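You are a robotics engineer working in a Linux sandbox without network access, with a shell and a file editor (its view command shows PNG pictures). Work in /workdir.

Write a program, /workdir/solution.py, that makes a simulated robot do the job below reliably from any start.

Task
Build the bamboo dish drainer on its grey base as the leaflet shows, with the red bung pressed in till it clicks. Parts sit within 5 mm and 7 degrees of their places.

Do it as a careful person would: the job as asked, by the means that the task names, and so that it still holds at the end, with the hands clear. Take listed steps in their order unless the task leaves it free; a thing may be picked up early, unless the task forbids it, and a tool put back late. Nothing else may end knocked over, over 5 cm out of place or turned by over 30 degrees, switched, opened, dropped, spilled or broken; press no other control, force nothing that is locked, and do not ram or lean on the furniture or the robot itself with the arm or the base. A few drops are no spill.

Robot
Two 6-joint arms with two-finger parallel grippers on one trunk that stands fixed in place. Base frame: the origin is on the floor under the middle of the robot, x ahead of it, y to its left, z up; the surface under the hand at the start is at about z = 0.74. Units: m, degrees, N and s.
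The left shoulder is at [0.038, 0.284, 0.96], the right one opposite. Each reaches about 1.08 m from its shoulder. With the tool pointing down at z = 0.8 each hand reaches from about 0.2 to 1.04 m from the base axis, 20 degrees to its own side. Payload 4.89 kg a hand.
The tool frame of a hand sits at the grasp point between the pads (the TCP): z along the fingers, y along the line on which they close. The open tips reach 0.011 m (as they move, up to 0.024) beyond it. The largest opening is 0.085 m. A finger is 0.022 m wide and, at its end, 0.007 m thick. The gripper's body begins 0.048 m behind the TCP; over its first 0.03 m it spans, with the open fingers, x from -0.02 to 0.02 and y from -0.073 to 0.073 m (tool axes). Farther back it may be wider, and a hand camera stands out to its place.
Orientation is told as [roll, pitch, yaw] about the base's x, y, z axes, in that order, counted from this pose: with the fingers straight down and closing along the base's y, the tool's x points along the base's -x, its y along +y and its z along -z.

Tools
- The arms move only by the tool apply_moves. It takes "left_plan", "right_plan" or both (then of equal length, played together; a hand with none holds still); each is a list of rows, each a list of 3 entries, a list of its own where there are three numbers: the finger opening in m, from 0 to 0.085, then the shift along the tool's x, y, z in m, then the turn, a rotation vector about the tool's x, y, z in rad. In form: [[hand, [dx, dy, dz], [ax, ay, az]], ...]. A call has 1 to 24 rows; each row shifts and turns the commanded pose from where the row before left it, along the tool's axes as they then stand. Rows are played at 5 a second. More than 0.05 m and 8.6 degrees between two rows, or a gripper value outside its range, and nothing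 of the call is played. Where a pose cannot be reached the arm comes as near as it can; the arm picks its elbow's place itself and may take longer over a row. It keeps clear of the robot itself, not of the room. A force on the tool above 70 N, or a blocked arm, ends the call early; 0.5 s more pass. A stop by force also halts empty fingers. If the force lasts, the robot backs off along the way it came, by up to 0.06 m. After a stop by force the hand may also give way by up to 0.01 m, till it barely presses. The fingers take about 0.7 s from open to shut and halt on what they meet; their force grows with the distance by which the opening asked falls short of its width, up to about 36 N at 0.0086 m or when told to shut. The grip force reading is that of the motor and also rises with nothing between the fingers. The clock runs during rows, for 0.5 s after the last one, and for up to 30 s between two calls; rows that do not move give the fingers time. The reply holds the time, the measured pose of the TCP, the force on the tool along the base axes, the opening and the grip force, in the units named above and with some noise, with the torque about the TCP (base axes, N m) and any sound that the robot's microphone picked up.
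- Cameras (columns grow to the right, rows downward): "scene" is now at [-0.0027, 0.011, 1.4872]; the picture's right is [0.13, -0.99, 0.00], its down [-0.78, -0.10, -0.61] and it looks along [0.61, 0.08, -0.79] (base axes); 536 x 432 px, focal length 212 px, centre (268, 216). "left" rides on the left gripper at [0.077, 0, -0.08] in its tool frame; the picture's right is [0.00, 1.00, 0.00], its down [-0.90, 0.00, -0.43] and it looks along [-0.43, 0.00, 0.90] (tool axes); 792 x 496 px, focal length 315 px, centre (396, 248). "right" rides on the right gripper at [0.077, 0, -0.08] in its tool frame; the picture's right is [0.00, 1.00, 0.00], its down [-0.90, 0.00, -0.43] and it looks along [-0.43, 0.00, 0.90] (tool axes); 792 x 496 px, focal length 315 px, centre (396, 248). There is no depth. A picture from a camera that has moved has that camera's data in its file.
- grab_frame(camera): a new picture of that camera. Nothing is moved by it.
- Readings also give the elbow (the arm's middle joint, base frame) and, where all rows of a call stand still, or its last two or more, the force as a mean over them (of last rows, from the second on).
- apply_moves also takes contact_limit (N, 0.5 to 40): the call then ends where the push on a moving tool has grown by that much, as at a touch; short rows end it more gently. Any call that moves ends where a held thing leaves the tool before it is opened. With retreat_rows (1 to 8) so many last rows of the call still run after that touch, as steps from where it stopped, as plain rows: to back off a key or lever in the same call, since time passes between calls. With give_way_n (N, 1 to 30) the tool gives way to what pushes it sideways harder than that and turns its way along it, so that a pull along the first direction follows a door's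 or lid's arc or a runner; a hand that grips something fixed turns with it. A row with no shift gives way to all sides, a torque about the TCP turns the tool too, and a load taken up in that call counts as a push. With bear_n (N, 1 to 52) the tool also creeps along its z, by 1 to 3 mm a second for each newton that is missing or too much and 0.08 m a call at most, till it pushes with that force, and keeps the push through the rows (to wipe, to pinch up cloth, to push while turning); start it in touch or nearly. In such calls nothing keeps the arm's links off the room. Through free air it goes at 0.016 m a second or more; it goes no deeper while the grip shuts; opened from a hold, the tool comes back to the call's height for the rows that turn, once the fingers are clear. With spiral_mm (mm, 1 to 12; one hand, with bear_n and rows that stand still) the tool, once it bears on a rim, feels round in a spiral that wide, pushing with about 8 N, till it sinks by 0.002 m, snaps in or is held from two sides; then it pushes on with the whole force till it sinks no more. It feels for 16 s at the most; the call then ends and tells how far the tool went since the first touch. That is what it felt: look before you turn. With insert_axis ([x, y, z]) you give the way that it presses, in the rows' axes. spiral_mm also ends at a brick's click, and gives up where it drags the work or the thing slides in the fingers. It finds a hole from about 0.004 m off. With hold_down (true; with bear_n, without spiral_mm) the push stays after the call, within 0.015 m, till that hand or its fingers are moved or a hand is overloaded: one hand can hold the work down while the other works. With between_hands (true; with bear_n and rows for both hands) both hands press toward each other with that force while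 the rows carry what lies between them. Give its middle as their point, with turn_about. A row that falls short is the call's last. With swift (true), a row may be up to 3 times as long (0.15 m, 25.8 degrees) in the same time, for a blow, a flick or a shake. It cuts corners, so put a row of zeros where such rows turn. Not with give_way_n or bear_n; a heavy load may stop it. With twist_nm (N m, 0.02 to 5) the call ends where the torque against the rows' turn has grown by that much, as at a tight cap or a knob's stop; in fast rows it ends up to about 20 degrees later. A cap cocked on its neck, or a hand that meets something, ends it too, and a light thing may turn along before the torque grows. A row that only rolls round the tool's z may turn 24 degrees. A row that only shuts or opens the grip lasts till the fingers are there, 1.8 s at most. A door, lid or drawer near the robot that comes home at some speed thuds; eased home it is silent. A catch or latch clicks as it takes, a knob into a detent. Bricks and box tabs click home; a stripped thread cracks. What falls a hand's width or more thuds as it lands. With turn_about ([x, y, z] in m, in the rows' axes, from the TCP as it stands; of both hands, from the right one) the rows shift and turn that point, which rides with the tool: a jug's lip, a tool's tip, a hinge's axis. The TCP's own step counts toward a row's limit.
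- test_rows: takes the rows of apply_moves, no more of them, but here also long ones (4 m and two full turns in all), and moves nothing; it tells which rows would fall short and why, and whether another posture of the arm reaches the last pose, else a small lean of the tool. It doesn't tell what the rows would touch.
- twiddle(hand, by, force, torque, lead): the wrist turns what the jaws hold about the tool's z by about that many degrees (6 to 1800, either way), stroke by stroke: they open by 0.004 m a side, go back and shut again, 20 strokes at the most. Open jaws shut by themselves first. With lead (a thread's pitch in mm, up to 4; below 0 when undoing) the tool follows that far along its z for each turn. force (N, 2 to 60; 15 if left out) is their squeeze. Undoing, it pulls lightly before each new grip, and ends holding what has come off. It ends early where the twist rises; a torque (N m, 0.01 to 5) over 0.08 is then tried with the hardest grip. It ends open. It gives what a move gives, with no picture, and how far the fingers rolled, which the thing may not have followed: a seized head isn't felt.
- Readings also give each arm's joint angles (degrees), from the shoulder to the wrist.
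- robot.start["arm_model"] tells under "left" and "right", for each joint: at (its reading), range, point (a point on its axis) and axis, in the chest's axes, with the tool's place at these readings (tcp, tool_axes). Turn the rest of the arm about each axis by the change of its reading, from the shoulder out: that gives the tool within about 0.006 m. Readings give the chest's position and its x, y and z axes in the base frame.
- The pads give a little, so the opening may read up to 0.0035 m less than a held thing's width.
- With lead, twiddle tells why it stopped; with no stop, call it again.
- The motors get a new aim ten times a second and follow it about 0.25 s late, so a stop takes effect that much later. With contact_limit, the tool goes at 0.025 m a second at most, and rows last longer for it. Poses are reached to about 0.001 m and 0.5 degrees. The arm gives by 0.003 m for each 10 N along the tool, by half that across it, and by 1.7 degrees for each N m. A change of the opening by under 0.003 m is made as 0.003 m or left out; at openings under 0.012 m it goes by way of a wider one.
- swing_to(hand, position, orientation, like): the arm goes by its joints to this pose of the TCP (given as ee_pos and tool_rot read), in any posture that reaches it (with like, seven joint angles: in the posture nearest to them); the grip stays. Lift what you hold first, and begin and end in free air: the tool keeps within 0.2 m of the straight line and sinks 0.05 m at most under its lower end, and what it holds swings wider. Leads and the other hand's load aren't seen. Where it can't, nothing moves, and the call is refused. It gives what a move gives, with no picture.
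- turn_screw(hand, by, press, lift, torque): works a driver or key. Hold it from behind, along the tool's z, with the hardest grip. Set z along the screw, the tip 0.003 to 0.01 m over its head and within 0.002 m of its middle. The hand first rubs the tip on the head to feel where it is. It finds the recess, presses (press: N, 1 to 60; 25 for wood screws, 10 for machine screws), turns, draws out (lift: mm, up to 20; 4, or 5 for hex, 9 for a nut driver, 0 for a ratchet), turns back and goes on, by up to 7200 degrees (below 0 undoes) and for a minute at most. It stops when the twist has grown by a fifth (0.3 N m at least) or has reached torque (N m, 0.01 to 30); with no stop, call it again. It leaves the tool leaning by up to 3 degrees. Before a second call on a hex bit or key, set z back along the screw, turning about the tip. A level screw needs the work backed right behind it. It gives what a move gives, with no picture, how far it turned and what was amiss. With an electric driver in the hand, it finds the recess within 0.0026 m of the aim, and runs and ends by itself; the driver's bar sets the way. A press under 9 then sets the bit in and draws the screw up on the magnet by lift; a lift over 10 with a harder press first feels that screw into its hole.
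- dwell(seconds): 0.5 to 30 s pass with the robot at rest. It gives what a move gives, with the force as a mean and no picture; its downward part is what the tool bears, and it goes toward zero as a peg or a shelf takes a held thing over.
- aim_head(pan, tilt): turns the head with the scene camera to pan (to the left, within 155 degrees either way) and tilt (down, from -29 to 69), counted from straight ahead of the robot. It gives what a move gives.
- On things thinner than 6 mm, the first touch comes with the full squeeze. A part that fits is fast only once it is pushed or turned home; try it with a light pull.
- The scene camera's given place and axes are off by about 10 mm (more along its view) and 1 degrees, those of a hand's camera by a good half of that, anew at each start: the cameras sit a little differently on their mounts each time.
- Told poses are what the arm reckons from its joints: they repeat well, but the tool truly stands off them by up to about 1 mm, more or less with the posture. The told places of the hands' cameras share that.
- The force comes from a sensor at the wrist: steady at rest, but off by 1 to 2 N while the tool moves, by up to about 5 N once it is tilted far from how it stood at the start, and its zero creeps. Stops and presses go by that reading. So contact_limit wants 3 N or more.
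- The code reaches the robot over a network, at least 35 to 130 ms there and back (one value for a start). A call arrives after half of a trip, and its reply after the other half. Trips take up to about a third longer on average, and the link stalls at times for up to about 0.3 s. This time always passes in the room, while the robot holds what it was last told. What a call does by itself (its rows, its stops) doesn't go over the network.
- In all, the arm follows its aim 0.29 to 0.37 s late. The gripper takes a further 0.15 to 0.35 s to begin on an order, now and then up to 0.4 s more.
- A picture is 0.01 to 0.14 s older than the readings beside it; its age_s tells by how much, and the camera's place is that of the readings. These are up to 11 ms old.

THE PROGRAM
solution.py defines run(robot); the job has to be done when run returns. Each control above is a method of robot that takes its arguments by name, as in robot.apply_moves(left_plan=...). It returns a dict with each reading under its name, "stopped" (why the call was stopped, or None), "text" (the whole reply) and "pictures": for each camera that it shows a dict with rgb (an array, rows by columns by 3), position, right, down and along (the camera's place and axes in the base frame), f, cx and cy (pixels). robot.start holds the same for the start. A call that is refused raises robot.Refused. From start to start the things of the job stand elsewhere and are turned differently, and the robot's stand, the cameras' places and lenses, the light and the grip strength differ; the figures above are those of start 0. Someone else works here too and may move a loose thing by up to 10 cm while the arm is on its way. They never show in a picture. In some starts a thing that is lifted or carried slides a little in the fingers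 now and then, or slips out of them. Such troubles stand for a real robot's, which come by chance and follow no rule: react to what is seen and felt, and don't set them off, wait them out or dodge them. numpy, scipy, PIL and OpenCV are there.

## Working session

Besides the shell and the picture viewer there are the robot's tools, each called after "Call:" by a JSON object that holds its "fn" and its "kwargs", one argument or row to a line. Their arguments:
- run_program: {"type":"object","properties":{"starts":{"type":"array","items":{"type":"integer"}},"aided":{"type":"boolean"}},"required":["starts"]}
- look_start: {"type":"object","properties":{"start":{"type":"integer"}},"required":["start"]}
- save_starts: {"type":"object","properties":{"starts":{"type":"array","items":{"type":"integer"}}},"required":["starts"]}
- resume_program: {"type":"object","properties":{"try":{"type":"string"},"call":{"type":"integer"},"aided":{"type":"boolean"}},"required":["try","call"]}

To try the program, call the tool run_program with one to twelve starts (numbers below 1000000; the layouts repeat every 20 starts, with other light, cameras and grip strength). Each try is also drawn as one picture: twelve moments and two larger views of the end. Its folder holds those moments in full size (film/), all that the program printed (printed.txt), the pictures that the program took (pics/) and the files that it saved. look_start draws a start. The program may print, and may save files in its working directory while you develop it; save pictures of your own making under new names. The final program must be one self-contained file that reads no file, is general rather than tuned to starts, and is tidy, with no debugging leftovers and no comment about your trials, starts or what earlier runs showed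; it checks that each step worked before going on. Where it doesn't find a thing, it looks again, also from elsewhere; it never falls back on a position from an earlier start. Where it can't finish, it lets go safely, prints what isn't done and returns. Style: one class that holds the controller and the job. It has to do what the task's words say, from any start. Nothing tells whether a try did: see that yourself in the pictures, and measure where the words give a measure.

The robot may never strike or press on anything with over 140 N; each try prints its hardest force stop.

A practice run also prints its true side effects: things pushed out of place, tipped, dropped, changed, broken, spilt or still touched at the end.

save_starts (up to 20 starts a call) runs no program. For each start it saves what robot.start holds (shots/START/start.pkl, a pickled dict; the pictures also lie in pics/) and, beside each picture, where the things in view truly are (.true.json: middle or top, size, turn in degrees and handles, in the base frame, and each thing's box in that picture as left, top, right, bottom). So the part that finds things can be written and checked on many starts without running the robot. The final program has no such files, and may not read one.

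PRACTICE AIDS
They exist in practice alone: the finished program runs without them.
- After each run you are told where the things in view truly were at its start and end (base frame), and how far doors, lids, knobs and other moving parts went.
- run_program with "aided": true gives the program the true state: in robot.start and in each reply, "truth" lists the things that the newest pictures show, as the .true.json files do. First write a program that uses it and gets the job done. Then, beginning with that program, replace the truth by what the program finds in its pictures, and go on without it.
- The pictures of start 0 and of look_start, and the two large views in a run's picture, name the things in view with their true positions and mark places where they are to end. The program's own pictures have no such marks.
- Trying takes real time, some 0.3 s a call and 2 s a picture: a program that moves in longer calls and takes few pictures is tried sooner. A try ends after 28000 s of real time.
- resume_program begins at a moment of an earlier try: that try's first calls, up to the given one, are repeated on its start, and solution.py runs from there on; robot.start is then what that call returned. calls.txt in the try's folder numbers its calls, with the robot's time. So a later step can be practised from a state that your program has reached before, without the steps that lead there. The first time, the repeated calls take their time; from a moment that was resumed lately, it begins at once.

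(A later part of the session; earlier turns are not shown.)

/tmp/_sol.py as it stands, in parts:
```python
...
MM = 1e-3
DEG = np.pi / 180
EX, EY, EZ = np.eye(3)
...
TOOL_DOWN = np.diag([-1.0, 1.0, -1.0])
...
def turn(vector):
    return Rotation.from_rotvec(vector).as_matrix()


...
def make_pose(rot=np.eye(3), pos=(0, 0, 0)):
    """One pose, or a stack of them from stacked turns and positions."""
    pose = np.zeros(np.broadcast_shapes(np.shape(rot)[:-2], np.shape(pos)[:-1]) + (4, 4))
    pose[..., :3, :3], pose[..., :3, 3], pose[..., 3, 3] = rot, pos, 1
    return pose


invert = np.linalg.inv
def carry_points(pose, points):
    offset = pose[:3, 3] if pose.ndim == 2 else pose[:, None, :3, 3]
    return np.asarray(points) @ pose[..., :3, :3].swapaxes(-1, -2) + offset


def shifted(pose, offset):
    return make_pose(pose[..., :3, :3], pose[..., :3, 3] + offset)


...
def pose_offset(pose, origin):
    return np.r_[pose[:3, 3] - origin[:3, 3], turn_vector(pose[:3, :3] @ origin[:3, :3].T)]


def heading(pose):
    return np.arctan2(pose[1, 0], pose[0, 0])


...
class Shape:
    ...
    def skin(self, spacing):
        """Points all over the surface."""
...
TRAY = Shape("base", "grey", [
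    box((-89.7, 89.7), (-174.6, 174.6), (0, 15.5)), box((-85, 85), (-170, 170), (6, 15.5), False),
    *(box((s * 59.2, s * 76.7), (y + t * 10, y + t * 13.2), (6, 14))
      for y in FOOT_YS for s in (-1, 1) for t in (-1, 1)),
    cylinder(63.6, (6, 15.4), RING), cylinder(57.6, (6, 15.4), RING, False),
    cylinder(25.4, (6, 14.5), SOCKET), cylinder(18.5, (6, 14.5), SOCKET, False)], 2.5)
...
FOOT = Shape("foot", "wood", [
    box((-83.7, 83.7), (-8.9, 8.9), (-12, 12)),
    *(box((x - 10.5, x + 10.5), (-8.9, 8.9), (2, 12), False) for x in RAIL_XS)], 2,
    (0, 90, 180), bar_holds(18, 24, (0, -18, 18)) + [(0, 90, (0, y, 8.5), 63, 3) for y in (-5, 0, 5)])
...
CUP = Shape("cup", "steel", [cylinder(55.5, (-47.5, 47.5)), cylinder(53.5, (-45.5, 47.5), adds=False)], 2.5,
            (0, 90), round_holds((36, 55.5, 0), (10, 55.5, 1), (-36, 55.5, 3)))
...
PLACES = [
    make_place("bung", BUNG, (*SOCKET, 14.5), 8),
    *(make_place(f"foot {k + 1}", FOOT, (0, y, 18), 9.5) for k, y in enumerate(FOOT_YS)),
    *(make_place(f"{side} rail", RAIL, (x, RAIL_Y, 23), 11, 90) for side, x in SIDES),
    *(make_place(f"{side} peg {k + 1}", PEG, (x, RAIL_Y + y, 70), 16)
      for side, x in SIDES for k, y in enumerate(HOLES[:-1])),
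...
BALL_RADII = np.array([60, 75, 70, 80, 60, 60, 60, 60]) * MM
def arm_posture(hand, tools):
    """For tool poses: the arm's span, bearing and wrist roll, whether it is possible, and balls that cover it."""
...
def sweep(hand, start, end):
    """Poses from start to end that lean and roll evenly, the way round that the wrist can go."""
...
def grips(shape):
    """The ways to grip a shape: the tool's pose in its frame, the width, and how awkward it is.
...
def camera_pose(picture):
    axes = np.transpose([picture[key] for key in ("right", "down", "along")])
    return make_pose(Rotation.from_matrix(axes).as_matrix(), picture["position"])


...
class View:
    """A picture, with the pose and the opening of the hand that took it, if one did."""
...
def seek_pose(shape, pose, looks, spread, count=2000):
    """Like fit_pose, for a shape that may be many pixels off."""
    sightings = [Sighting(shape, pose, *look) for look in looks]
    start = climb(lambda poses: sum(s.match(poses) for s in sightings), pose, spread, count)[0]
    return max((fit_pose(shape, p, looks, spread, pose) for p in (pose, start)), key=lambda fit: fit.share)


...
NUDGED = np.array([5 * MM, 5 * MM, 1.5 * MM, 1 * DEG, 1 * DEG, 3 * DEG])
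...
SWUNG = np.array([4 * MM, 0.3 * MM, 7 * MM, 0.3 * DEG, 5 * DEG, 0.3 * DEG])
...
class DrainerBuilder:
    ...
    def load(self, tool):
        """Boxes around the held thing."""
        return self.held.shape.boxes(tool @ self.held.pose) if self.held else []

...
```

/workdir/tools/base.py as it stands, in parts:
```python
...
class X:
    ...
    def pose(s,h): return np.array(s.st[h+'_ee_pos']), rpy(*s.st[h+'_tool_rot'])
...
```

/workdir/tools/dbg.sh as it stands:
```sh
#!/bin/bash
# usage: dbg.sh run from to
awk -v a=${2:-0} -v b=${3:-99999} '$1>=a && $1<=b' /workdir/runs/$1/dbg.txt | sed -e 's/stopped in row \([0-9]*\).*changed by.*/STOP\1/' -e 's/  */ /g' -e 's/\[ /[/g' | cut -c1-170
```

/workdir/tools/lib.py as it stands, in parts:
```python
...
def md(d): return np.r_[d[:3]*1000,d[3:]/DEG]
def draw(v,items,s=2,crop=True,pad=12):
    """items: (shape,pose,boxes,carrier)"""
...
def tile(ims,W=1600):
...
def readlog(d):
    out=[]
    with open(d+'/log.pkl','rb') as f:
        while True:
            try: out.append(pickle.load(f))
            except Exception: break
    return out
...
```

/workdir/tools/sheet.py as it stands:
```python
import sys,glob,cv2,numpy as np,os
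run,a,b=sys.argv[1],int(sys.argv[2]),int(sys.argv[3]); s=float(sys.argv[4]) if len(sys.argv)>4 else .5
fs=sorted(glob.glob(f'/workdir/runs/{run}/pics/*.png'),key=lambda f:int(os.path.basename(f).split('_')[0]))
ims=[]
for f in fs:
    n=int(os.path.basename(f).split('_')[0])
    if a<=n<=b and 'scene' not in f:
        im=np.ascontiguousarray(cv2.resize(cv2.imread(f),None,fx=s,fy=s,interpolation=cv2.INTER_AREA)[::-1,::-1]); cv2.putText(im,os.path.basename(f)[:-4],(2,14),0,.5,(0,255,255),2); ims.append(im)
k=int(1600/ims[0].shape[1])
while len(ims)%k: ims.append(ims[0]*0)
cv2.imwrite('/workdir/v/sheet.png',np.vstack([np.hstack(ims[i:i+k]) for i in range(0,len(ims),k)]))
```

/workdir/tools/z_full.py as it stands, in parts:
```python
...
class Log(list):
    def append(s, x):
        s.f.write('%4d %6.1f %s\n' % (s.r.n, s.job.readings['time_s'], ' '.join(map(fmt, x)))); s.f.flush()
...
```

Call:
{"fn": "run_program", "kwargs": {
  "starts": [5013,5011]
}}

```text
start 5013: the program ran to its end; ended at 649 s after 345 calls; force stops 0; side effects: none; picture: runs/043_start5013/film.png
truly, at the start (base frame, m): notched drainer foot middle [0.63, 0.417, 0.76], turned -90.0 degrees; drilled drainer rail middle [0.65, 0.521, 0.761], turned 0.0 degrees; notched drainer foot middle [0.63, 0.365, 0.76], turned -90.0 degrees; drilled drainer rail middle [0.65, 0.469, 0.761], turned 0.0 degrees; plate peg middle [0.747, -0.193, 0.799], turned -87.0 degrees; plate peg middle [0.75, -0.243, 0.799], turned -87.0 degrees; plate peg middle [0.697, -0.145, 0.799], turned -87.0 degrees; plate peg middle [0.7, -0.195, 0.799], turned -87.0 degrees; plate peg middle [0.702, -0.245, 0.799], turned -87.0 degrees; tall glass post middle [0.745, -0.143, 0.823], turned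 -87.0 degrees; plate peg middle [0.704, -0.295, 0.799], turned -87.0 degrees; plate peg middle [0.649, -0.147, 0.799], turned -87.0 degrees; plate peg middle [0.652, -0.197, 0.799], turned -87.0 degrees; plate peg middle [0.654, -0.247, 0.799], turned -87.0 degrees; plate peg middle [0.656, -0.297, 0.799], turned -87.0 degrees; tall glass post middle [0.752, -0.293, 0.823], turned -87.0 degrees
truly, at the end (base frame, m): notched drainer foot middle [0.68, 0.248, 0.758], turned -90.0 degrees; drilled drainer rail middle [0.638, 0.143, 0.763], turned 90.0 degrees; notched drainer foot middle [0.68, 0.038, 0.758], turned -90.0 degrees; drilled drainer rail middle [0.722, 0.143, 0.763], turned 90.0 degrees; plate peg middle [0.638, 0.128, 0.81], turned -80.0 degrees; plate peg middle [0.637, 0.096, 0.81], turned -83.0 degrees; plate peg middle [0.722, 0.095, 0.81], turned -39.0 degrees; plate peg middle [0.637, 0.224, 0.81], turned -71.0 degrees; plate peg middle [0.638, 0.191, 0.81], turned -31.0 degrees; tall glass post middle [0.722, 0.063, 0.834], turned -88.0 degrees; plate peg middle [0.637, 0.159, 0.81], turned -39.0 degrees; plate peg middle [0.722, 0.223, 0.81], turned -55.0 degrees; plate peg middle [0.722, 0.191, 0.81], turned -32.0 degrees; plate peg middle [0.722, 0.159, 0.81], turned -22.0 degrees; plate peg middle [0.722, 0.127, 0.81], turned -26.0 degrees; tall glass post middle [0.638, 0.064, 0.834], turned -59.0 degrees
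The bung has clicked home.
Trouble: the rail has left the fingers
The drainer is built.
calls 345 t 648.8

start 5011: the program ran to its end; ended at 671 s after 357 calls; force stops 0; side effects: none; picture: runs/043_start5011/film.png
truly, at the start (base frame, m): notched drainer foot middle [0.628, 0.34, 0.76], turned -94.0 degrees; drilled drainer rail middle [0.655, 0.442, 0.761], turned -4.0 degrees; notched drainer foot middle [0.624, 0.288, 0.76], turned -94.0 degrees; drilled drainer rail middle [0.651, 0.391, 0.761], turned -4.0 degrees; plate peg middle [0.748, -0.285, 0.799], turned -86.0 degrees; plate peg middle [0.751, -0.335, 0.799], turned -86.0 degrees; plate peg middle [0.697, -0.238, 0.799], turned -86.0 degrees; plate peg middle [0.7, -0.288, 0.799], turned -86.0 degrees; plate peg middle [0.704, -0.338, 0.799], turned -86.0 degrees; tall glass post middle [0.745, -0.235, 0.823], turned -86.0 degrees; plate peg middle [0.707, -0.388, 0.799], turned -86.0 degrees; plate peg middle [0.649, -0.242, 0.799], turned -86.0 degrees; plate peg middle [0.652, -0.292, 0.799], turned -86.0 degrees; plate peg middle [0.656, -0.341, 0.799], turned -86.0 degrees; plate peg middle [0.659, -0.391, 0.799], turned -86.0 degrees; tall glass post middle [0.755, -0.385, 0.823], turned -86.0 degrees
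truly, at the end (base frame, m): notched drainer foot middle [0.681, -0.061, 0.758], turned -90.0 degrees; drilled drainer rail middle [0.639, 0.044, 0.763], turned -90.0 degrees; notched drainer foot middle [0.681, 0.149, 0.758], turned -90.0 degrees; drilled drainer rail middle [0.723, 0.044, 0.763], turned -90.0 degrees; plate peg middle [0.64, 0.028, 0.81], turned 19.0 degrees; plate peg middle [0.639, -0.004, 0.81], turned 18.0 degrees; plate peg middle [0.724, -0.004, 0.81], turned -27.0 degrees; plate peg middle [0.639, 0.124, 0.81], turned -49.0 degrees; plate peg middle [0.639, 0.092, 0.81], turned -25.0 degrees; tall glass post middle [0.723, -0.035, 0.834], turned -79.0 degrees; plate peg middle [0.639, 0.06, 0.81], turned -26.0 degrees; plate peg middle [0.723, 0.124, 0.81], turned -76.0 degrees; plate peg middle [0.723, 0.092, 0.81], turned -31.0 degrees; plate peg middle [0.723, 0.06, 0.81], turned -23.0 degrees; plate peg middle [0.723, 0.028, 0.81], turned -10.0 degrees; tall glass post middle [0.639, -0.036, 0.834], turned -64.0 degrees
The bung has clicked home.
Trouble: things have moved around the place of the near rail
Trouble: things have moved around the place of the near rail
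The drainer is built.
calls 357 t 671.1
```

```bash
cd /workdir; cat > /tmp/a.py <<'E'
exec(open('/workdir/tools/lib.py').read())
L=readlog('/workdir/runs/043_start5011')
sn=[r['snap'] for n,k,r in L if 'snap' in r][15]
def view(run,n,h,gap,sn):
    p=json.load(open(f'/workdir/runs/{run}/pics/{n:03d}_{h}.json')); p['rgb']=cv2.imread(f'/workdir/runs/{run}/pics/{n:03d}_{h}.png')[...,::-1].copy()
    tool=sn['corrections'][h]@camera_pose(p)@invert(sn['told'][h])
    return View(p,sn['mounts'][h],tool,gap)
print(sn['bench'][:3,3],heading(sn['bench'])/DEG)
end=make_pose(turn(26*DEG*EZ),(0.799,0.065,0.74))
for n,g in ((103,.085),(119,.063),(124,.077),(127,.032),(134,.018),(136,.018),(140,.018),(143,.018),(146,.018),(150,.018)):
    v=view('042_start5011',n,'left',g,sn)
    out=[]
    for s in (sn['bench'],end):
        f=seek_pose(TRAY,s,[(v,v.hand_boxes)],np.array([.01,.01,MM,.001,.001,.04]),20000)
        out.append('%s %.1f sh%.2f n%d'%(f.pose[:3,3]*1000,heading(f.pose)/DEG,f.share,f.count))
    print(n,v.tool[:3,3]*1000,v.tool[:3,2],out)
a,b=view('042_start5011',124,'left',.077,sn).tool,view('042_start5011',127,'left',.032,sn).tool
for t in sweep('left',a,b):
    P=arm_posture('left',t); print(t[:3,3]*1000,t[:3,2],'roll %.0f span %.2f'%(P.roll/DEG,P.span),'lowest ball',((P.balls[:,2]-BALL_RADII)*1000).round(), P.balls[:3].round(2).tolist())
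E
OMP_NUM_THREADS=1 python3 /tmp/a.py; tools/dbg.sh 043_start5011 60 150 | grep -v "^ *[0-9]* *[0-9.]* review peg" | head -80
```

```text
[0.68 0.01 0.74] 0.08224143663058833
103 [ 604.78  202.87 1013.53] [ 0.08 -0.01 -1.  ] ['[681.03   8.75 739.67] 0.0 sh0.88 n1259', '[798.04  43.88 740.34] 22.4 sh0.12 n941']
119 [505.89  11.76 803.32] [ 0.72  0.19 -0.67] ['[682.24  10.62 739.66] 0.3 sh0.26 n592', '[796.8   63.19 740.19] 24.8 sh0.29 n427']
124 [504.74  11.75 809.15] [ 0.72  0.19 -0.67] ['[681.65   8.26 739.81] 0.3 sh0.63 n724', '[802.5   64.12 739.26] 19.1 sh0.47 n532']
127 [509.75  31.46 804.14] [ 0.    0.01 -1.  ] ['[680.6    8.84 739.66] 0.1 sh0.66 n241', '[778.87  31.97 740.1 ] 24.6 sh0.15 n123']
134 [659.4  -62.04 811.7 ] [-0.01 -0.01 -1.  ] ['[709.63 -17.12 740.86] 3.9 sh0.08 n742', '[795.64  64.98 741.57] 26.3 sh0.65 n187']
136 [662.22 -59.92 860.54] [ 0.  0. -1.] ['[669.94 -24.05 738.03] 2.7 sh0.07 n1207', '[798.39  64.62 740.  ] 26.3 sh0.64 n708']
140 [ 691.62   49.4  1013.64] [-0.03 -0.08 -1.  ] ['[681.05 -17.54 740.07] 0.5 sh0.10 n1041', '[799.03  64.97 739.49] 26.2 sh0.88 n947']
143 [ 647.84   32.97 1013.68] [ 0.06 -0.05 -1.  ] ['[682.94 -21.19 740.67] 1.9 sh0.09 n1135', '[798.92  65.15 740.19] 26.3 sh0.83 n1045']
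146 [ 647.58  -13.77 1013.78] [ 0.08  0.04 -1.  ] ['[678.58  14.53 739.7 ] 3.0 sh0.07 n1312', '[798.66  64.74 740.36] 26.3 sh0.78 n1167']
150 [805.78  -8.96 817.34] [ 0.24  0.14 -0.96] ['[709.26  20.3  740.49] 1.2 sh0.09 n581', '[798.82  65.34 739.54] 26.2 sh0.66 n949']
[504.74  11.75 809.15] [ 0.72  0.19 -0.67] roll 48 span 0.43 lowest ball [ 910.  846.  851.  841.  935. 1009. 1110. 1223.] [[0.33, -0.03, 0.97], [0.27, 0.03, 0.92], [0.31, 0.07, 0.92]]
[505.01  12.79 808.89] [ 0.69  0.18 -0.7 ] roll 44 span 0.43 lowest ball [ 918.  856.  861.  851.  944. 1017. 1118. 1230.] [[0.34, -0.03, 0.98], [0.27, 0.03, 0.93], [0.32, 0.08, 0.93]]
[505.27  13.83 808.63] [ 0.66  0.18 -0.73] roll 40 span 0.43 lowest ball [ 925.  865.  870.  860.  953. 1025. 1125. 1236.] [[0.34, -0.03, 0.99], [0.28, 0.03, 0.94], [0.32, 0.08, 0.94]]
[505.53  14.86 808.36] [ 0.63  0.17 -0.76] roll 35 span 0.43 lowest ball [ 932.  875.  880.  870.  961. 1033. 1132. 1241.] [[0.35, -0.03, 0.99], [0.29, 0.04, 0.95], [0.33, 0.08, 0.95]]
[505.8  15.9 808.1] [ 0.6   0.16 -0.79] roll 31 span 0.43 lowest ball [ 938.  883.  888.  878.  969. 1040. 1138. 1246.] [[0.36, -0.02, 1.0], [0.29, 0.04, 0.96], [0.33, 0.09, 0.96]]
[506.06  16.94 807.83] [ 0.56  0.15 -0.81] roll 26 span 0.43 lowest ball [ 945.  892.  897.  887.  977. 1047. 1144. 1251.] [[0.37, -0.02, 1.0], [0.3, 0.04, 0.97], [0.34, 0.09, 0.97]]
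[506.32  17.97 807.57] [ 0.53  0.14 -0.84] roll 21 span 0.43 lowest ball [ 950.  900.  905.  895.  984. 1054. 1149. 1255.] [[0.38, -0.02, 1.01], [0.31, 0.04, 0.97], [0.35, 0.09, 0.97]]
[506.59  19.01 807.31] [ 0.49  0.13 -0.86] roll 16 span 0.43 lowest ball [ 956.  908.  913.  903.  991. 1060. 1154. 1258.] [[0.39, -0.01, 1.02], [0.31, 0.05, 0.98], [0.35, 0.1, 0.98]]
[506.85  20.05 807.04] [ 0.45  0.12 -0.88] roll 11 span 0.44 lowest ball [ 961.  915.  920.  910.  998. 1065. 1158. 1261.] [[0.4, -0.01, 1.02], [0.32, 0.05, 0.99], [0.36, 0.1, 0.99]]
[507.11  21.09 806.78] [ 0.42  0.11 -0.9 ] roll 6 span 0.44 lowest ball [ 965.  922.  927.  917. 1004. 1070. 1162. 1264.] [[0.41, -0.01, 1.03], [0.33, 0.05, 1.0], [0.37, 0.1, 1.0]]
[507.38  22.12 806.52] [ 0.38  0.1  -0.92] roll 1 span 0.44 lowest ball [ 969.  929.  934.  924. 1009. 1075. 1166. 1266.] [[0.42, -0.0, 1.03], [0.34, 0.05, 1.0], [0.37, 0.11, 1.0]]
[507.64  23.16 806.25] [ 0.34  0.09 -0.94] roll -4 span 0.45 lowest ball [ 973.  935.  940.  930. 1015. 1080. 1169. 1268.] [[0.43, 0.0, 1.03], [0.35, 0.06, 1.01], [0.38, 0.11, 1.01]]
[507.9   24.2  805.99] [ 0.3   0.08 -0.95] roll -9 span 0.45 lowest ball [ 976.  941.  946.  936. 1020. 1084. 1172. 1269.] [[0.44, 0.0, 1.04], [0.35, 0.06, 1.02], [0.39, 0.11, 1.02]]
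[508.17  25.23 805.72] [ 0.26  0.07 -0.96] roll -15 span 0.45 lowest ball [ 979.  946.  951.  941. 1024. 1087. 1174. 1270.] [[0.45, 0.01, 1.04], [0.36, 0.06, 1.02], [0.4, 0.11, 1.02]]
[508.43  26.27 805.46] [ 0.21  0.06 -0.97] roll -20 span 0.46 lowest ball [ 982.  951.  956.  946. 1029. 1091. 1176. 1271.] [[0.46, 0.01, 1.04], [0.37, 0.06, 1.03], [0.41, 0.12, 1.03]]
[508.7   27.31 805.2 ] [ 0.17  0.05 -0.98] roll -25 span 0.46 lowest ball [ 983.  956.  961.  951. 1032. 1094. 1178. 1271.] [[0.47, 0.02, 1.04], [0.38, 0.07, 1.03], [0.42, 0.12, 1.03]]
[508.96  28.34 804.93] [ 0.13  0.04 -0.99] roll -31 span 0.47 lowest ball [ 985.  961.  966.  956. 1036. 1096. 1179. 1271.] [[0.48, 0.02, 1.04], [0.39, 0.07, 1.04], [0.42, 0.12, 1.04]]
[509.22  29.38 804.67] [ 0.09  0.03 -1.  ] roll -36 span 0.48 lowest ball [ 986.  965.  970.  960. 1039. 1099. 1180. 1271.] [[0.49, 0.02, 1.05], [0.4, 0.07, 1.04], [0.43, 0.13, 1.04]]
[509.49  30.42 804.4 ] [ 0.05  0.02 -1.  ] roll -42 span 0.48 lowest ball [ 986.  968.  973.  963. 1042. 1101. 1181. 1271.] [[0.5, 0.03, 1.05], [0.41, 0.07, 1.04], [0.44, 0.13, 1.04]]
[509.75  31.46 804.14] [ 0.    0.01 -1.  ] roll -47 span 0.49 lowest ball [ 986.  971.  976.  966. 1044. 1102. 1182. 1270.] [[0.51, 0.03, 1.05], [0.42, 0.08, 1.05], [0.45, 0.13, 1.05]]
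 61 148.5 review foot 0.99 0.98 250 [-0.92 -0.57 -0.03 -0.05 -0.03 0.03]
 67 156.0 grip foot 0.93 0.64 189 [0.02 0.05 0.4 0.01 -0.44 0.23]
 67 156.0 review base 0.62 0.45 356 [-0.12 0.47 0. -0. -0. -0.11]
 67 156.0 aim [0. 0. 0.]
 68 160.7 press 7 [0.42 -0.36 -0.47 0.08 -0.14 -0.07] [0.5, -0.2, 0.7] STOP15
 71 163.8 review foot 0.98 0.94 250 [0.23 0.05 -0.27 -0.1 -0.04 -0.06]
 71 163.8 plan foot 2 left c0.0 w18 open [32, 32] at [628.22 341.45 759.71] | lean 0 roll -9 | lean 0 roll 28
 74 167.3 review foot 0.99 0.98 250 [-0.89 -0.42 -0.18 -0.06 -0.03 0.04]
 80 176.8 grip foot 0.93 0.82 191 [0.17 0.03 0.33 -0.03 -0.17 -0.16]
 80 176.8 review base 0.89 0.78 551 [0.07 -0.45 0. -0. -0. -0.07]
 80 176.8 aim [0. 0. 0.]
 81 181.5 press 7 [-0.33 0.55 -0.49 -0.28 -0.27 -0.01] [0.5, 0.2, 1.1] STOP15
 84 184.6 review foot 0.96 0.92 250 [-0.54 0.53 0.04 -0.07 -0.17 0. ]
 84 184.6 plan far rail left c0.1 w20 open [34, 34] at [651.44 392.13 760.71] | lean 0 roll -14 | lean 0 roll -71
 87 193.1 review rail 1.00 0.97 384 [-0.76 -0.49 -0.1 0.01 0.08 -0.07]
 93 202.9 grip rail 0.97 0.77 273 [-0.19 0.01 0.49 -0.01 -0.32 -0.02]
 93 202.9 aim [0. 0. 0.]
 94 207.5 press 7 [0.14 -0.01 -0.44 -0.16 0.09 0.06] [-0.2, -0.3, 1.3] STOP15
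 97 210.6 review rail 1.00 1.00 386 [0.81 0.45 -0.34 0.15 -0.05 0.06]
 97 210.6 plan near rail left c5.5 w20 open [34, 34] at [655.02 444.22 760.71] | lean 35 roll -23 | lean 35 roll -83
 100 216.9 review rail 0.99 0.95 432 [0.36 -0.79 0.23 -0. -0.09 -0.02]
 107 230.2 grip rail 0.97 0.72 372 [0.76 -0. -0.2 -0.12 -0.06 0.1 ]
 107 230.2 review foot 0.53 0.13 79 [0.61 -0.25 0.18 -0.01 -0.01 -0.4 ]
 107 230.2 review foot 0.97 0.89 66 [0.04 -0.02 -0.05 -0.06 0.17 -0.36]
 107 230.2 TROUBLE things have moved around the place of the near rail
 109 232.8 grip rail 0.96 0.83 372 [0.07 -0.02 -0.05 0.03 -0.01 -0.03]
 118 242.6 review base 0.96 0.93 1269 [0.4 0.38 0. 0. -0. 0.05]
 118 242.6 review foot 0.96 0.88 389 [0.5 0.34 -0.15 0.01 0. 0.14]
 118 242.6 review foot 0.98 0.95 44 [0.17 0.61 0.08 0.06 -0.03 0.36]
 118 242.6 review rail 0.99 0.98 394 [-0.17 -0. 0.26 -0.12 -0.06 -0.11]
 118 242.6 plan near rail left c1.9 w20 open [0, 34] at [-20.77 -0.02 39.16] | lean 5 roll 75 | lean 35 roll -83
 122 250.8 grip rail 0.96 0.63 372 [0.13 -0.01 -0.03 0.01 0.04 0.04]
 122 250.8 review foot 0.38 0.16 79 [0.16 -0.45 0.59 -0.1 -0.03 -0.39]
 122 250.8 review foot 0.97 0.90 66 [-0.62 -0.42 -0.06 -0.05 0.06 -0.44]
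 122 250.8 TROUBLE things have moved around the place of the near rail
 124 253.3 grip rail 0.97 0.84 372 [-0.1 -0.01 0.11 -0. 0.01 -0. ]
 133 263.3 review base 0.98 0.93 1068 [0.14 -0.29 0. 0. -0. 0.01]
 133 263.3 review foot 0.92 0.79 391 [-0.06 0.1 0.03 0.01 -0.09 -0.02]
 133 263.3 review foot 0.98 0.96 42 [0.7 0.49 0.08 0.05 -0.07 0.25]
 133 263.3 review rail 0.98 0.93 344 [-0.06 -0.06 0.22 0.02 0.01 0.04]
 133 263.3 plan STAGE rail left c3.2 w20 open [0, 34] at [-20.74 -0.04 39.24] | lean 5 roll 88 | lean 35 roll -76
 137 277.1 grip rail 0.94 0.88 373 [0.1 0.02 0.11 -0.08 0.07 0.08]
 138 281.0 press 3 [-0.02 -0.59 0.01 -0.08 -0.12 0.12] [1.3, 0.1, 0.3] STOP12
 141 284.1 review rail 1.00 0.99 435 [1.15 -1.38 -0.52 -0.04 -0.05 0.1 ]
 141 284.1 plan near rail left c1.1 w20 open [34, 34] at [506.01 12.45 752.19] | lean 0 roll -60 | lean 0 roll -68
 144 287.8 review rail 1.00 1.00 385 [0.14 1.06 0.16 0.1 0.02 0.03]
 150 296.1 grip rail 0.95 0.60 270 [-0.3 0.04 0.09 0.01 -0.41 0.13]
 150 296.1 review foot 1.00 1.00 46 [-0.27 0.17 0.06 -0.02 0.15 -0.11]
 150 296.1 aim [0. 0. 0.]
```

```bash
cd /workdir; cat >> tools/lib.py <<'E'
def picview(run,n,h,gap,sn):
    p=json.load(open(f'/workdir/runs/{run}/pics/{n:03d}_{h}.json')); p['rgb']=cv2.imread(f'/workdir/runs/{run}/pics/{n:03d}_{h}.png')[...,::-1].copy()
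    tool=sn['corrections'][h]@camera_pose(p)@invert(sn['told'][h])
    return View(p,sn['mounts'][h],tool,gap)
def lastsnap(run): return [r['snap'] for n,k,r in readlog('/workdir/runs/'+run) if 'snap' in r][-1]
E
cat > /tmp/a.py <<'E'
exec(open('/workdir/tools/lib.py').read())
sn=lastsnap('043_start5011')
ims=[]
g=[g for g in grips(FOOT) if g.cost==0][0]
print(g.tool)
for n in (81,134,136,150):
    v=picview('042_start5011',n,'left',.017,sn); best=None
    for tilt in range(-30,31,3):
        p=make_pose(turn(tilt*DEG*EY))@invert(g.tool)
        f=seek_pose(FOOT,p,[(v,v.hand_boxes,v.tool)],SWUNG,3000)
        if best is None or f.proof>best.proof: best=f
    print(n,best.share,best.count,md(pose_offset(best.pose,invert(g.tool))),'lowest',carry_points(v.tool@best.pose,FOOT.skin(.004))[:,2].min())
    ims.append(draw(v,[(FOOT,best.pose,v.hand_boxes,v.tool)],1.5))
v=picview('042_start5011',127,'left',.032,sn)
p=make_pose(turn(105*DEG*EZ),(0.509,0.031,0.752)); f=seek_pose(FOOT,p,[(v,v.hand_boxes)],NUDGED,6000); print(f.share,f.pose[:3,3],heading(f.pose)/DEG)
ims.append(draw(v,[(FOOT,f.pose,v.hand_boxes,np.eye(4))],1.5))
sn=lastsnap('043_start5013')
g=[g for g in grips(CUP) if g.cost==0][0]
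v=picview('042_start5013',372,'right',.07,sn); print('hover',v.tool[:3,3],v.tool[:3,2])
for n in (378,381,384,388,391,394,397,401,416,431,446):
    v=picview('042_start5013',n,'right',.0545,sn); best=None
    for tilt in range(-40,11,5):
      for dz in (-5,0,5,10,15,20):
        p=shifted(make_pose(turn(tilt*DEG*EY))@invert(g.tool),dz*MM*EZ)
        f=seek_pose(CUP,p,[(v,v.hand_boxes,v.tool)],SWUNG,1000)
        if best is None or f.proof>best.proof: best=f
    w=v.tool@best.pose
    print(n,'%.2f'%best.share,best.count,'tool',v.tool[:3,3]*1000,v.tool[:3,2],'in hand',best.pose[:3,3]*1000,best.pose[:3,2],'world',w[:3,3]*1000,w[:3,2])
    if n in (378,401,416): ims.append(draw(v,[(CUP,best.pose,v.hand_boxes,v.tool)],2))
tray=sn['things'][0][1]; print('seat',(tray@PLACES[-1].pose)[:3,3]*1000)
cv2.imwrite('/workdir/v/a.png',tile(ims))
E
OMP_NUM_THREADS=1 python3 /tmp/a.py; tools/dbg.sh 043_start5013 315 345 | grep -v "review peg"| head -30
```

```text
[[-1.    0.    0.    0.  ]
 [ 0.    1.    0.    0.  ]
 [ 0.    0.   -1.    0.02]
 [ 0.    0.    0.    1.  ]]
81 0.925528600506489 181 [ 1.55  0.07  0.97  0.05  0.27 -0.16] lowest 0.7766633349005194
134 0.39339547593083285 111 [-17.55  -0.17 -14.85   0.02 -18.94  -0.22] lowest 0.767105481751631
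136 0.42078210872493466 109 [-16.34   0.47 -26.27   0.02 -17.65   0.39] lowest 0.8285340812061632
150 0.3758952121317475 109 [-15.75   0.41 -27.75   0.03 -20.19   0.28] lowest 0.7683824477536684
0.9958758847444622 [0.51 0.01 0.75] 104.75423324432266
hover [ 0.48 -0.33  0.89] [ 0.27  0.02 -0.96]
378 0.52 58 tool [709.22 -21.78 869.69] [ 0. -0. -1.] in hand [ 31.19   0.1  -21.08] [-0.46 -0.    0.89] world [679.06 -29.79 890.74] [ 0.44  0.12 -0.89]
381 0.54 96 tool [709.94 -22.45 887.32] [ 0. -0. -1.] in hand [22.07  0.06 -7.79] [-0.39 -0.    0.92] world [688.61 -28.15 895.07] [ 0.38  0.1  -0.92]
384 0.56 187 tool [708.96 -22.16 872.24] [ 0. -0. -1.] in hand [38.87  0.15 25.95] [-0.77  0.    0.63] world [671.46 -32.2  846.22] [ 0.75  0.2  -0.63]
388 0.56 106 tool [709.77 -22.94 871.98] [-0.01 -0.   -1.  ] in hand [35.36 -0.35 10.19] [-0.68  0.    0.73] world [675.67 -32.55 862.03] [ 0.65  0.18 -0.74]
391 0.51 65 tool [709.47 -22.54 871.98] [-0.01 -0.   -1.  ] in hand [ 30.86  -0.16 -19.71] [-0.46 -0.    0.89] world [679.85 -30.71 891.9 ] [ 0.44  0.12 -0.89]
394 0.52 81 tool [710.69 -21.31 874.9 ] [-0.01 -0.   -1.  ] in hand [ 19.5    0.5  -11.93] [-0.3  -0.    0.95] world [691.81 -25.9  886.95] [ 0.28  0.07 -0.96]
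397 0.54 119 tool [708.74 -21.64 872.02] [-0.01  0.01 -1.  ] in hand [34.62 -0.06 14.81] [-0.7   0.    0.71] world [675.23 -30.65 857.39] [ 0.67  0.19 -0.72]
401 0.57 117 tool [710.94 -22.43 921.42] [-0.01  0.01 -1.  ] in hand [33.18 -0.33 14.99] [-0.69  0.    0.73] world [678.89 -31.32 906.59] [ 0.66  0.19 -0.73]
416 0.51 90 tool [500.58  69.6  902.35] [ 0. -0. -1.] in hand [ 24.68   0.35 -16.83] [-0.43 -0.    0.9 ] world [506.6   45.74 919.3 ] [-0.11  0.41 -0.91]
431 0.49 81 tool [500.38  70.51 903.3 ] [-0.01 -0.   -1.  ] in hand [ 23.79   0.21 -16.61] [-0.55  0.    0.83] world [483.78  87.44 920.04] [ 0.39 -0.39 -0.84]
446 0.49 104 tool [501.41  72.21 903.05] [ 0.   -0.01 -1.  ] in hand [ 30.44   0.24 -16.56] [-0.87  0.    0.49] world [479.54  51.08 919.66] [ 0.62  0.61 -0.49]
seat [709.67 -22.69 793.18]
 318 598.5 grip post 0.87 0.76 120 [0.05 0.25 -0.06 -0.2 0.08 0. ]
 318 598.5 review rail 0.87 0.80 205 [0.05 0.01 0.05 0.03 -0. -0. ]
 318 598.5 aim [0. 0. 0.]
 319 603.1 press 7 [0.83 0.55 0.12 0.17 -0.02 0.09] [0.3, -0.5, 0.9] STOP15
 322 606.4 review post 0.92 0.86 100 [0.2 0.39 0.03 0.01 0. -0. ]
 322 606.4 plan cup right c0.3 w56 open [70, 70] at [493.42 -324.27 792.23] | lean 16 roll -4 | lean 0 roll -6
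 325 614.9 review cup 0.76 0.65 251 [-0.07 -0.31 0.17 -0.29 0.7 -0.05]
 331 625.3 grip cup 0.77 0.57 239 [-0.16 -0.02 -0.82 0.12 -0.08 -0. ]
 331 625.3 review base 0.65 0.48 337 [0.39 -0.13 0. -0. 0. -0.01]
 331 625.3 aim [0. 0. 0.]
 332 629.8 press 7 [0.51 -0.24 0.82 -0.19 -0.03 0.1 ] [0.2, 0.4, -0.5] STOP15
 335 632.9 review cup 0.75 0.64 194 [0.23 -0.45 0.12 -0.29 0.44 -0. ]
 344 643.7 review base 0.91 0.76 1926 [-0.3 0.26 0. 0. 0. 0.11]
 344 643.7 review bung 0.90 0.84 346 [-0.47 0.07 0.22 0.02 0.19 0. ]
 344 643.7 review foot 0.97 0.94 294 [-0.27 0.19 0.24 -0.01 0.02 -0.1 ]
 344 643.7 review foot 0.95 0.87 397 [-0.24 0.22 0.1 -0.02 0.04 -0.27]
 344 643.7 review rail 1.00 0.99 614 [-0.53 -0.48 -0.27 -0.03 -0.05 -0.05]
 344 643.7 review rail 0.95 0.90 490 [-0.58 0.05 -0. 0. 0.01 -0.02]
 344 643.7 review post 0.89 0.78 308 [-0.81 -0.46 0.12 -0.13 -0.14 0. ]
 344 643.7 review post 0.89 0.76 301 [-0.99 -0.23 0.18 -0.25 0.19 0. ]
 344 643.7 review cup 0.90 0.69 453 [-1. 0.09 0. 0.82 0.83 -0. ]
```

View /workdir/v/a.png

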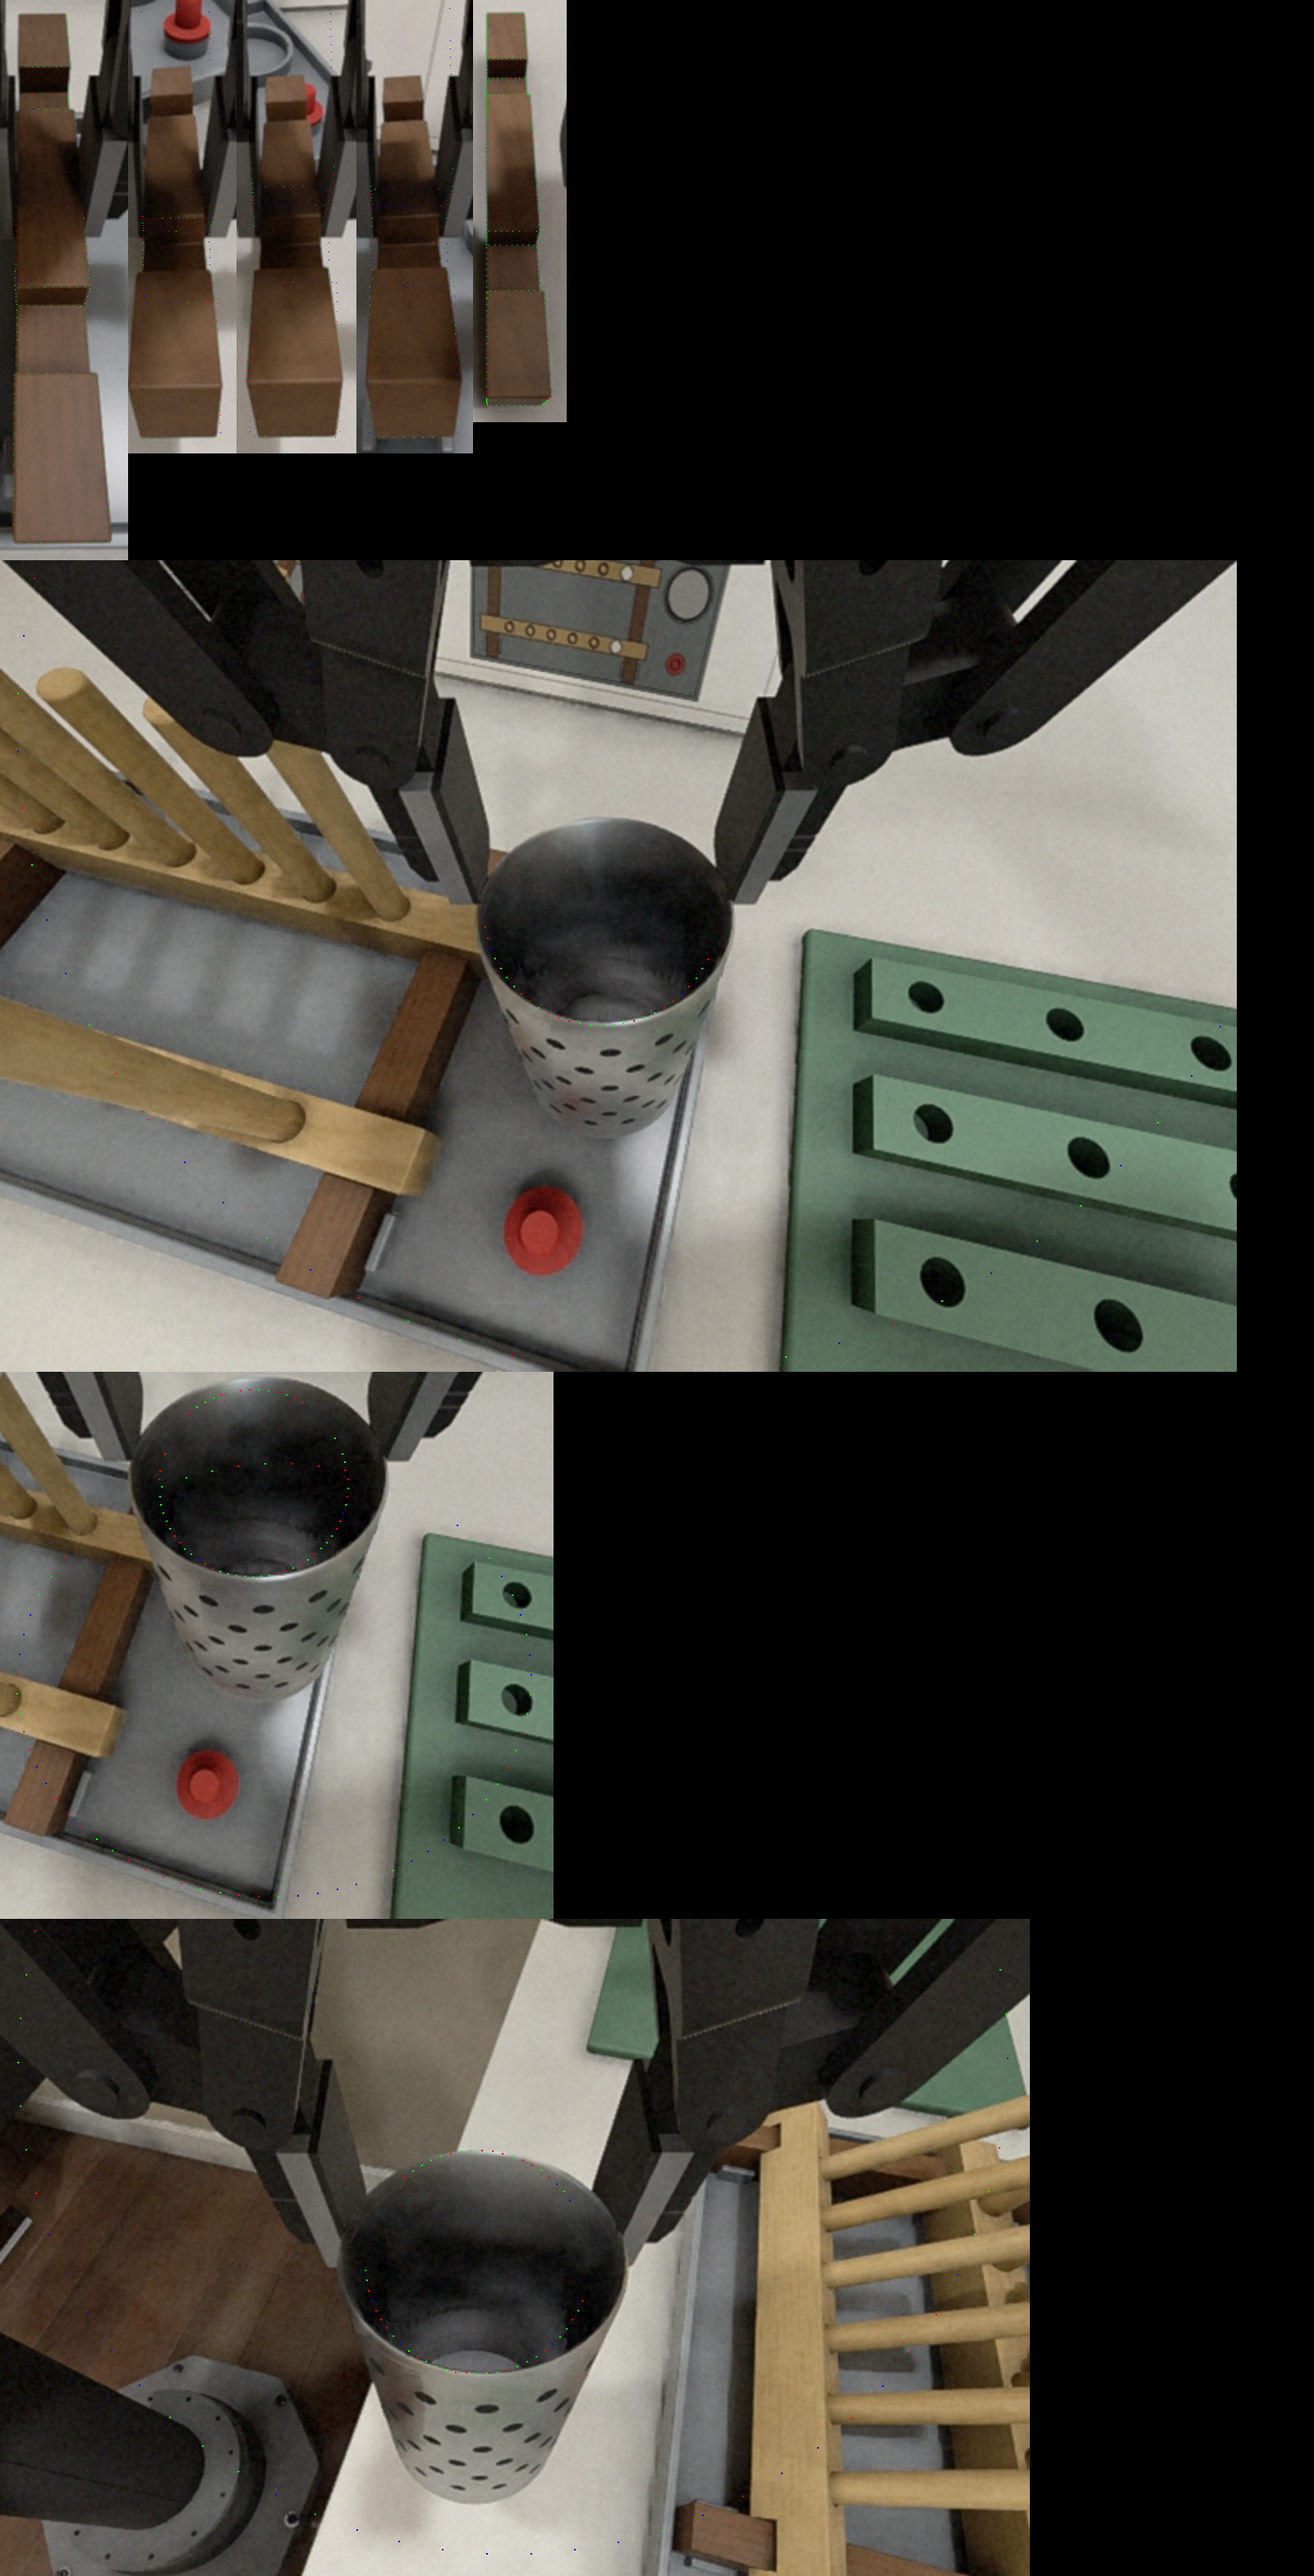

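```bash
cd /workdir; cat > /tmp/a.py <<'E'
exec(open('/workdir/tools/lib.py').read())
def nominal(shape,pitch): return [g for g in grips(shape) if g.cost==0 and abs(g.tool[:3,:3]-TOOL_DOWN@turn(pitch*DEG*EY)).max()<.01][0]
sn=lastsnap('043_start5011')
ims=[]
g=nominal(FOOT,0)
for n in (134,150):
    v=picview('042_start5011',n,'left',.017,sn); best=None
    for tilt in range(-40,41,5):
      for dz in (-6,0,6,12):
        p=shifted(make_pose(turn(tilt*DEG*EY))@invert(g.tool),dz*MM*EZ)
        f=seek_pose(FOOT,p,[(v,v.hand_boxes,v.tool)],SWUNG,3000)
        if best is None or f.proof>best.proof: best=f
    print(n,best.share,best.count,md(pose_offset(best.pose,invert(g.tool))),'lowest',carry_points(v.tool@best.pose,FOOT.skin(.004))[:,2].min())
    ims.append(draw(v,[(FOOT,best.pose,v.hand_boxes,v.tool)],1.5))
sn=lastsnap('043_start5013')
g=nominal(CUP,0); print(invert(g.tool)[:3,3])
for n in (378,381,397,401,416,431,446):
    v=picview('042_start5013',n,'right',.0545,sn); best=None
    for tilt in range(-10,11,5):
      for dz in (0,5,10,15,20):
        p=shifted(make_pose(turn(tilt*DEG*EY))@invert(g.tool),dz*MM*EZ)
        f=seek_pose(CUP,p,[(v,v.hand_boxes,v.tool)],SWUNG,1000)
        if best is None or f.proof>best.proof: best=f
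    w=v.tool@best.pose
    print(n,'%.2f'%best.share,best.count,'tool',v.tool[:3,3]*1000,'off',md(pose_offset(best.pose,invert(g.tool))),'world',w[:3,3]*1000,w[:3,2])
    if n in (378,416): ims.append(draw(v,[(CUP,best.pose,v.hand_boxes,v.tool)],1.5))
cv2.imwrite('/workdir/v/a.png',tile(ims,1000))
E
OMP_NUM_THREADS=1 python3 /tmp/a.py; python3 tools/sheet.py 042_start5013 472 560 0.4
```

```text
134 0.5309626858060921 209 [-16.73  -0.27  11.23   0.24  14.68   1.49] lowest 0.7452828468344539
150 0.6862745098039216 204 [-17.95  -0.14  13.32   0.35  16.63   0.71] lowest 0.7764484598512271
[-0.    0.    0.05]
378 0.60 236 tool [709.22 -21.78 869.69] off [13.96 -0.16 20.79 -0.1   3.28  0.  ] world [695.91 -25.72 803.79] [0.05 0.02 1.  ]
381 0.61 241 tool [709.94 -22.45 887.32] off [15.07 -0.3  20.21 -0.03  4.4  -0.  ] world [695.61 -26.8  821.99] [0.07 0.02 1.  ]
397 0.62 243 tool [708.74 -21.64 872.02] off [16.32 -0.34 20.26  0.18  6.65 -0.  ] world [692.63 -25.84 806.74] [0.12 0.03 0.99]
401 0.60 249 tool [710.94 -22.43 921.42] off [21.3  -0.16 16.3  -0.04 10.45  0.  ] world [690.   -27.77 860.13] [0.18 0.04 0.98]
416 0.73 249 tool [500.58  69.6  902.35] off [19.58  0.02  6.16 -0.33  5.73  0.02] world [505.82  50.49 851.18] [-0.02  0.1   0.99]
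431 0.81 243 tool [500.38  70.51 903.3 ] off [16.14 -0.24  8.8   0.14 -0.3   0.01] world [488.37  81.73 849.48] [0.01 0.01 1.  ]
446 0.76 246 tool [501.41  72.21 903.05] off [16.5   0.02  7.71 -0.19  0.09 -0.01] world [489.86  60.28 850.27] [-0.    0.01  1.  ]
```

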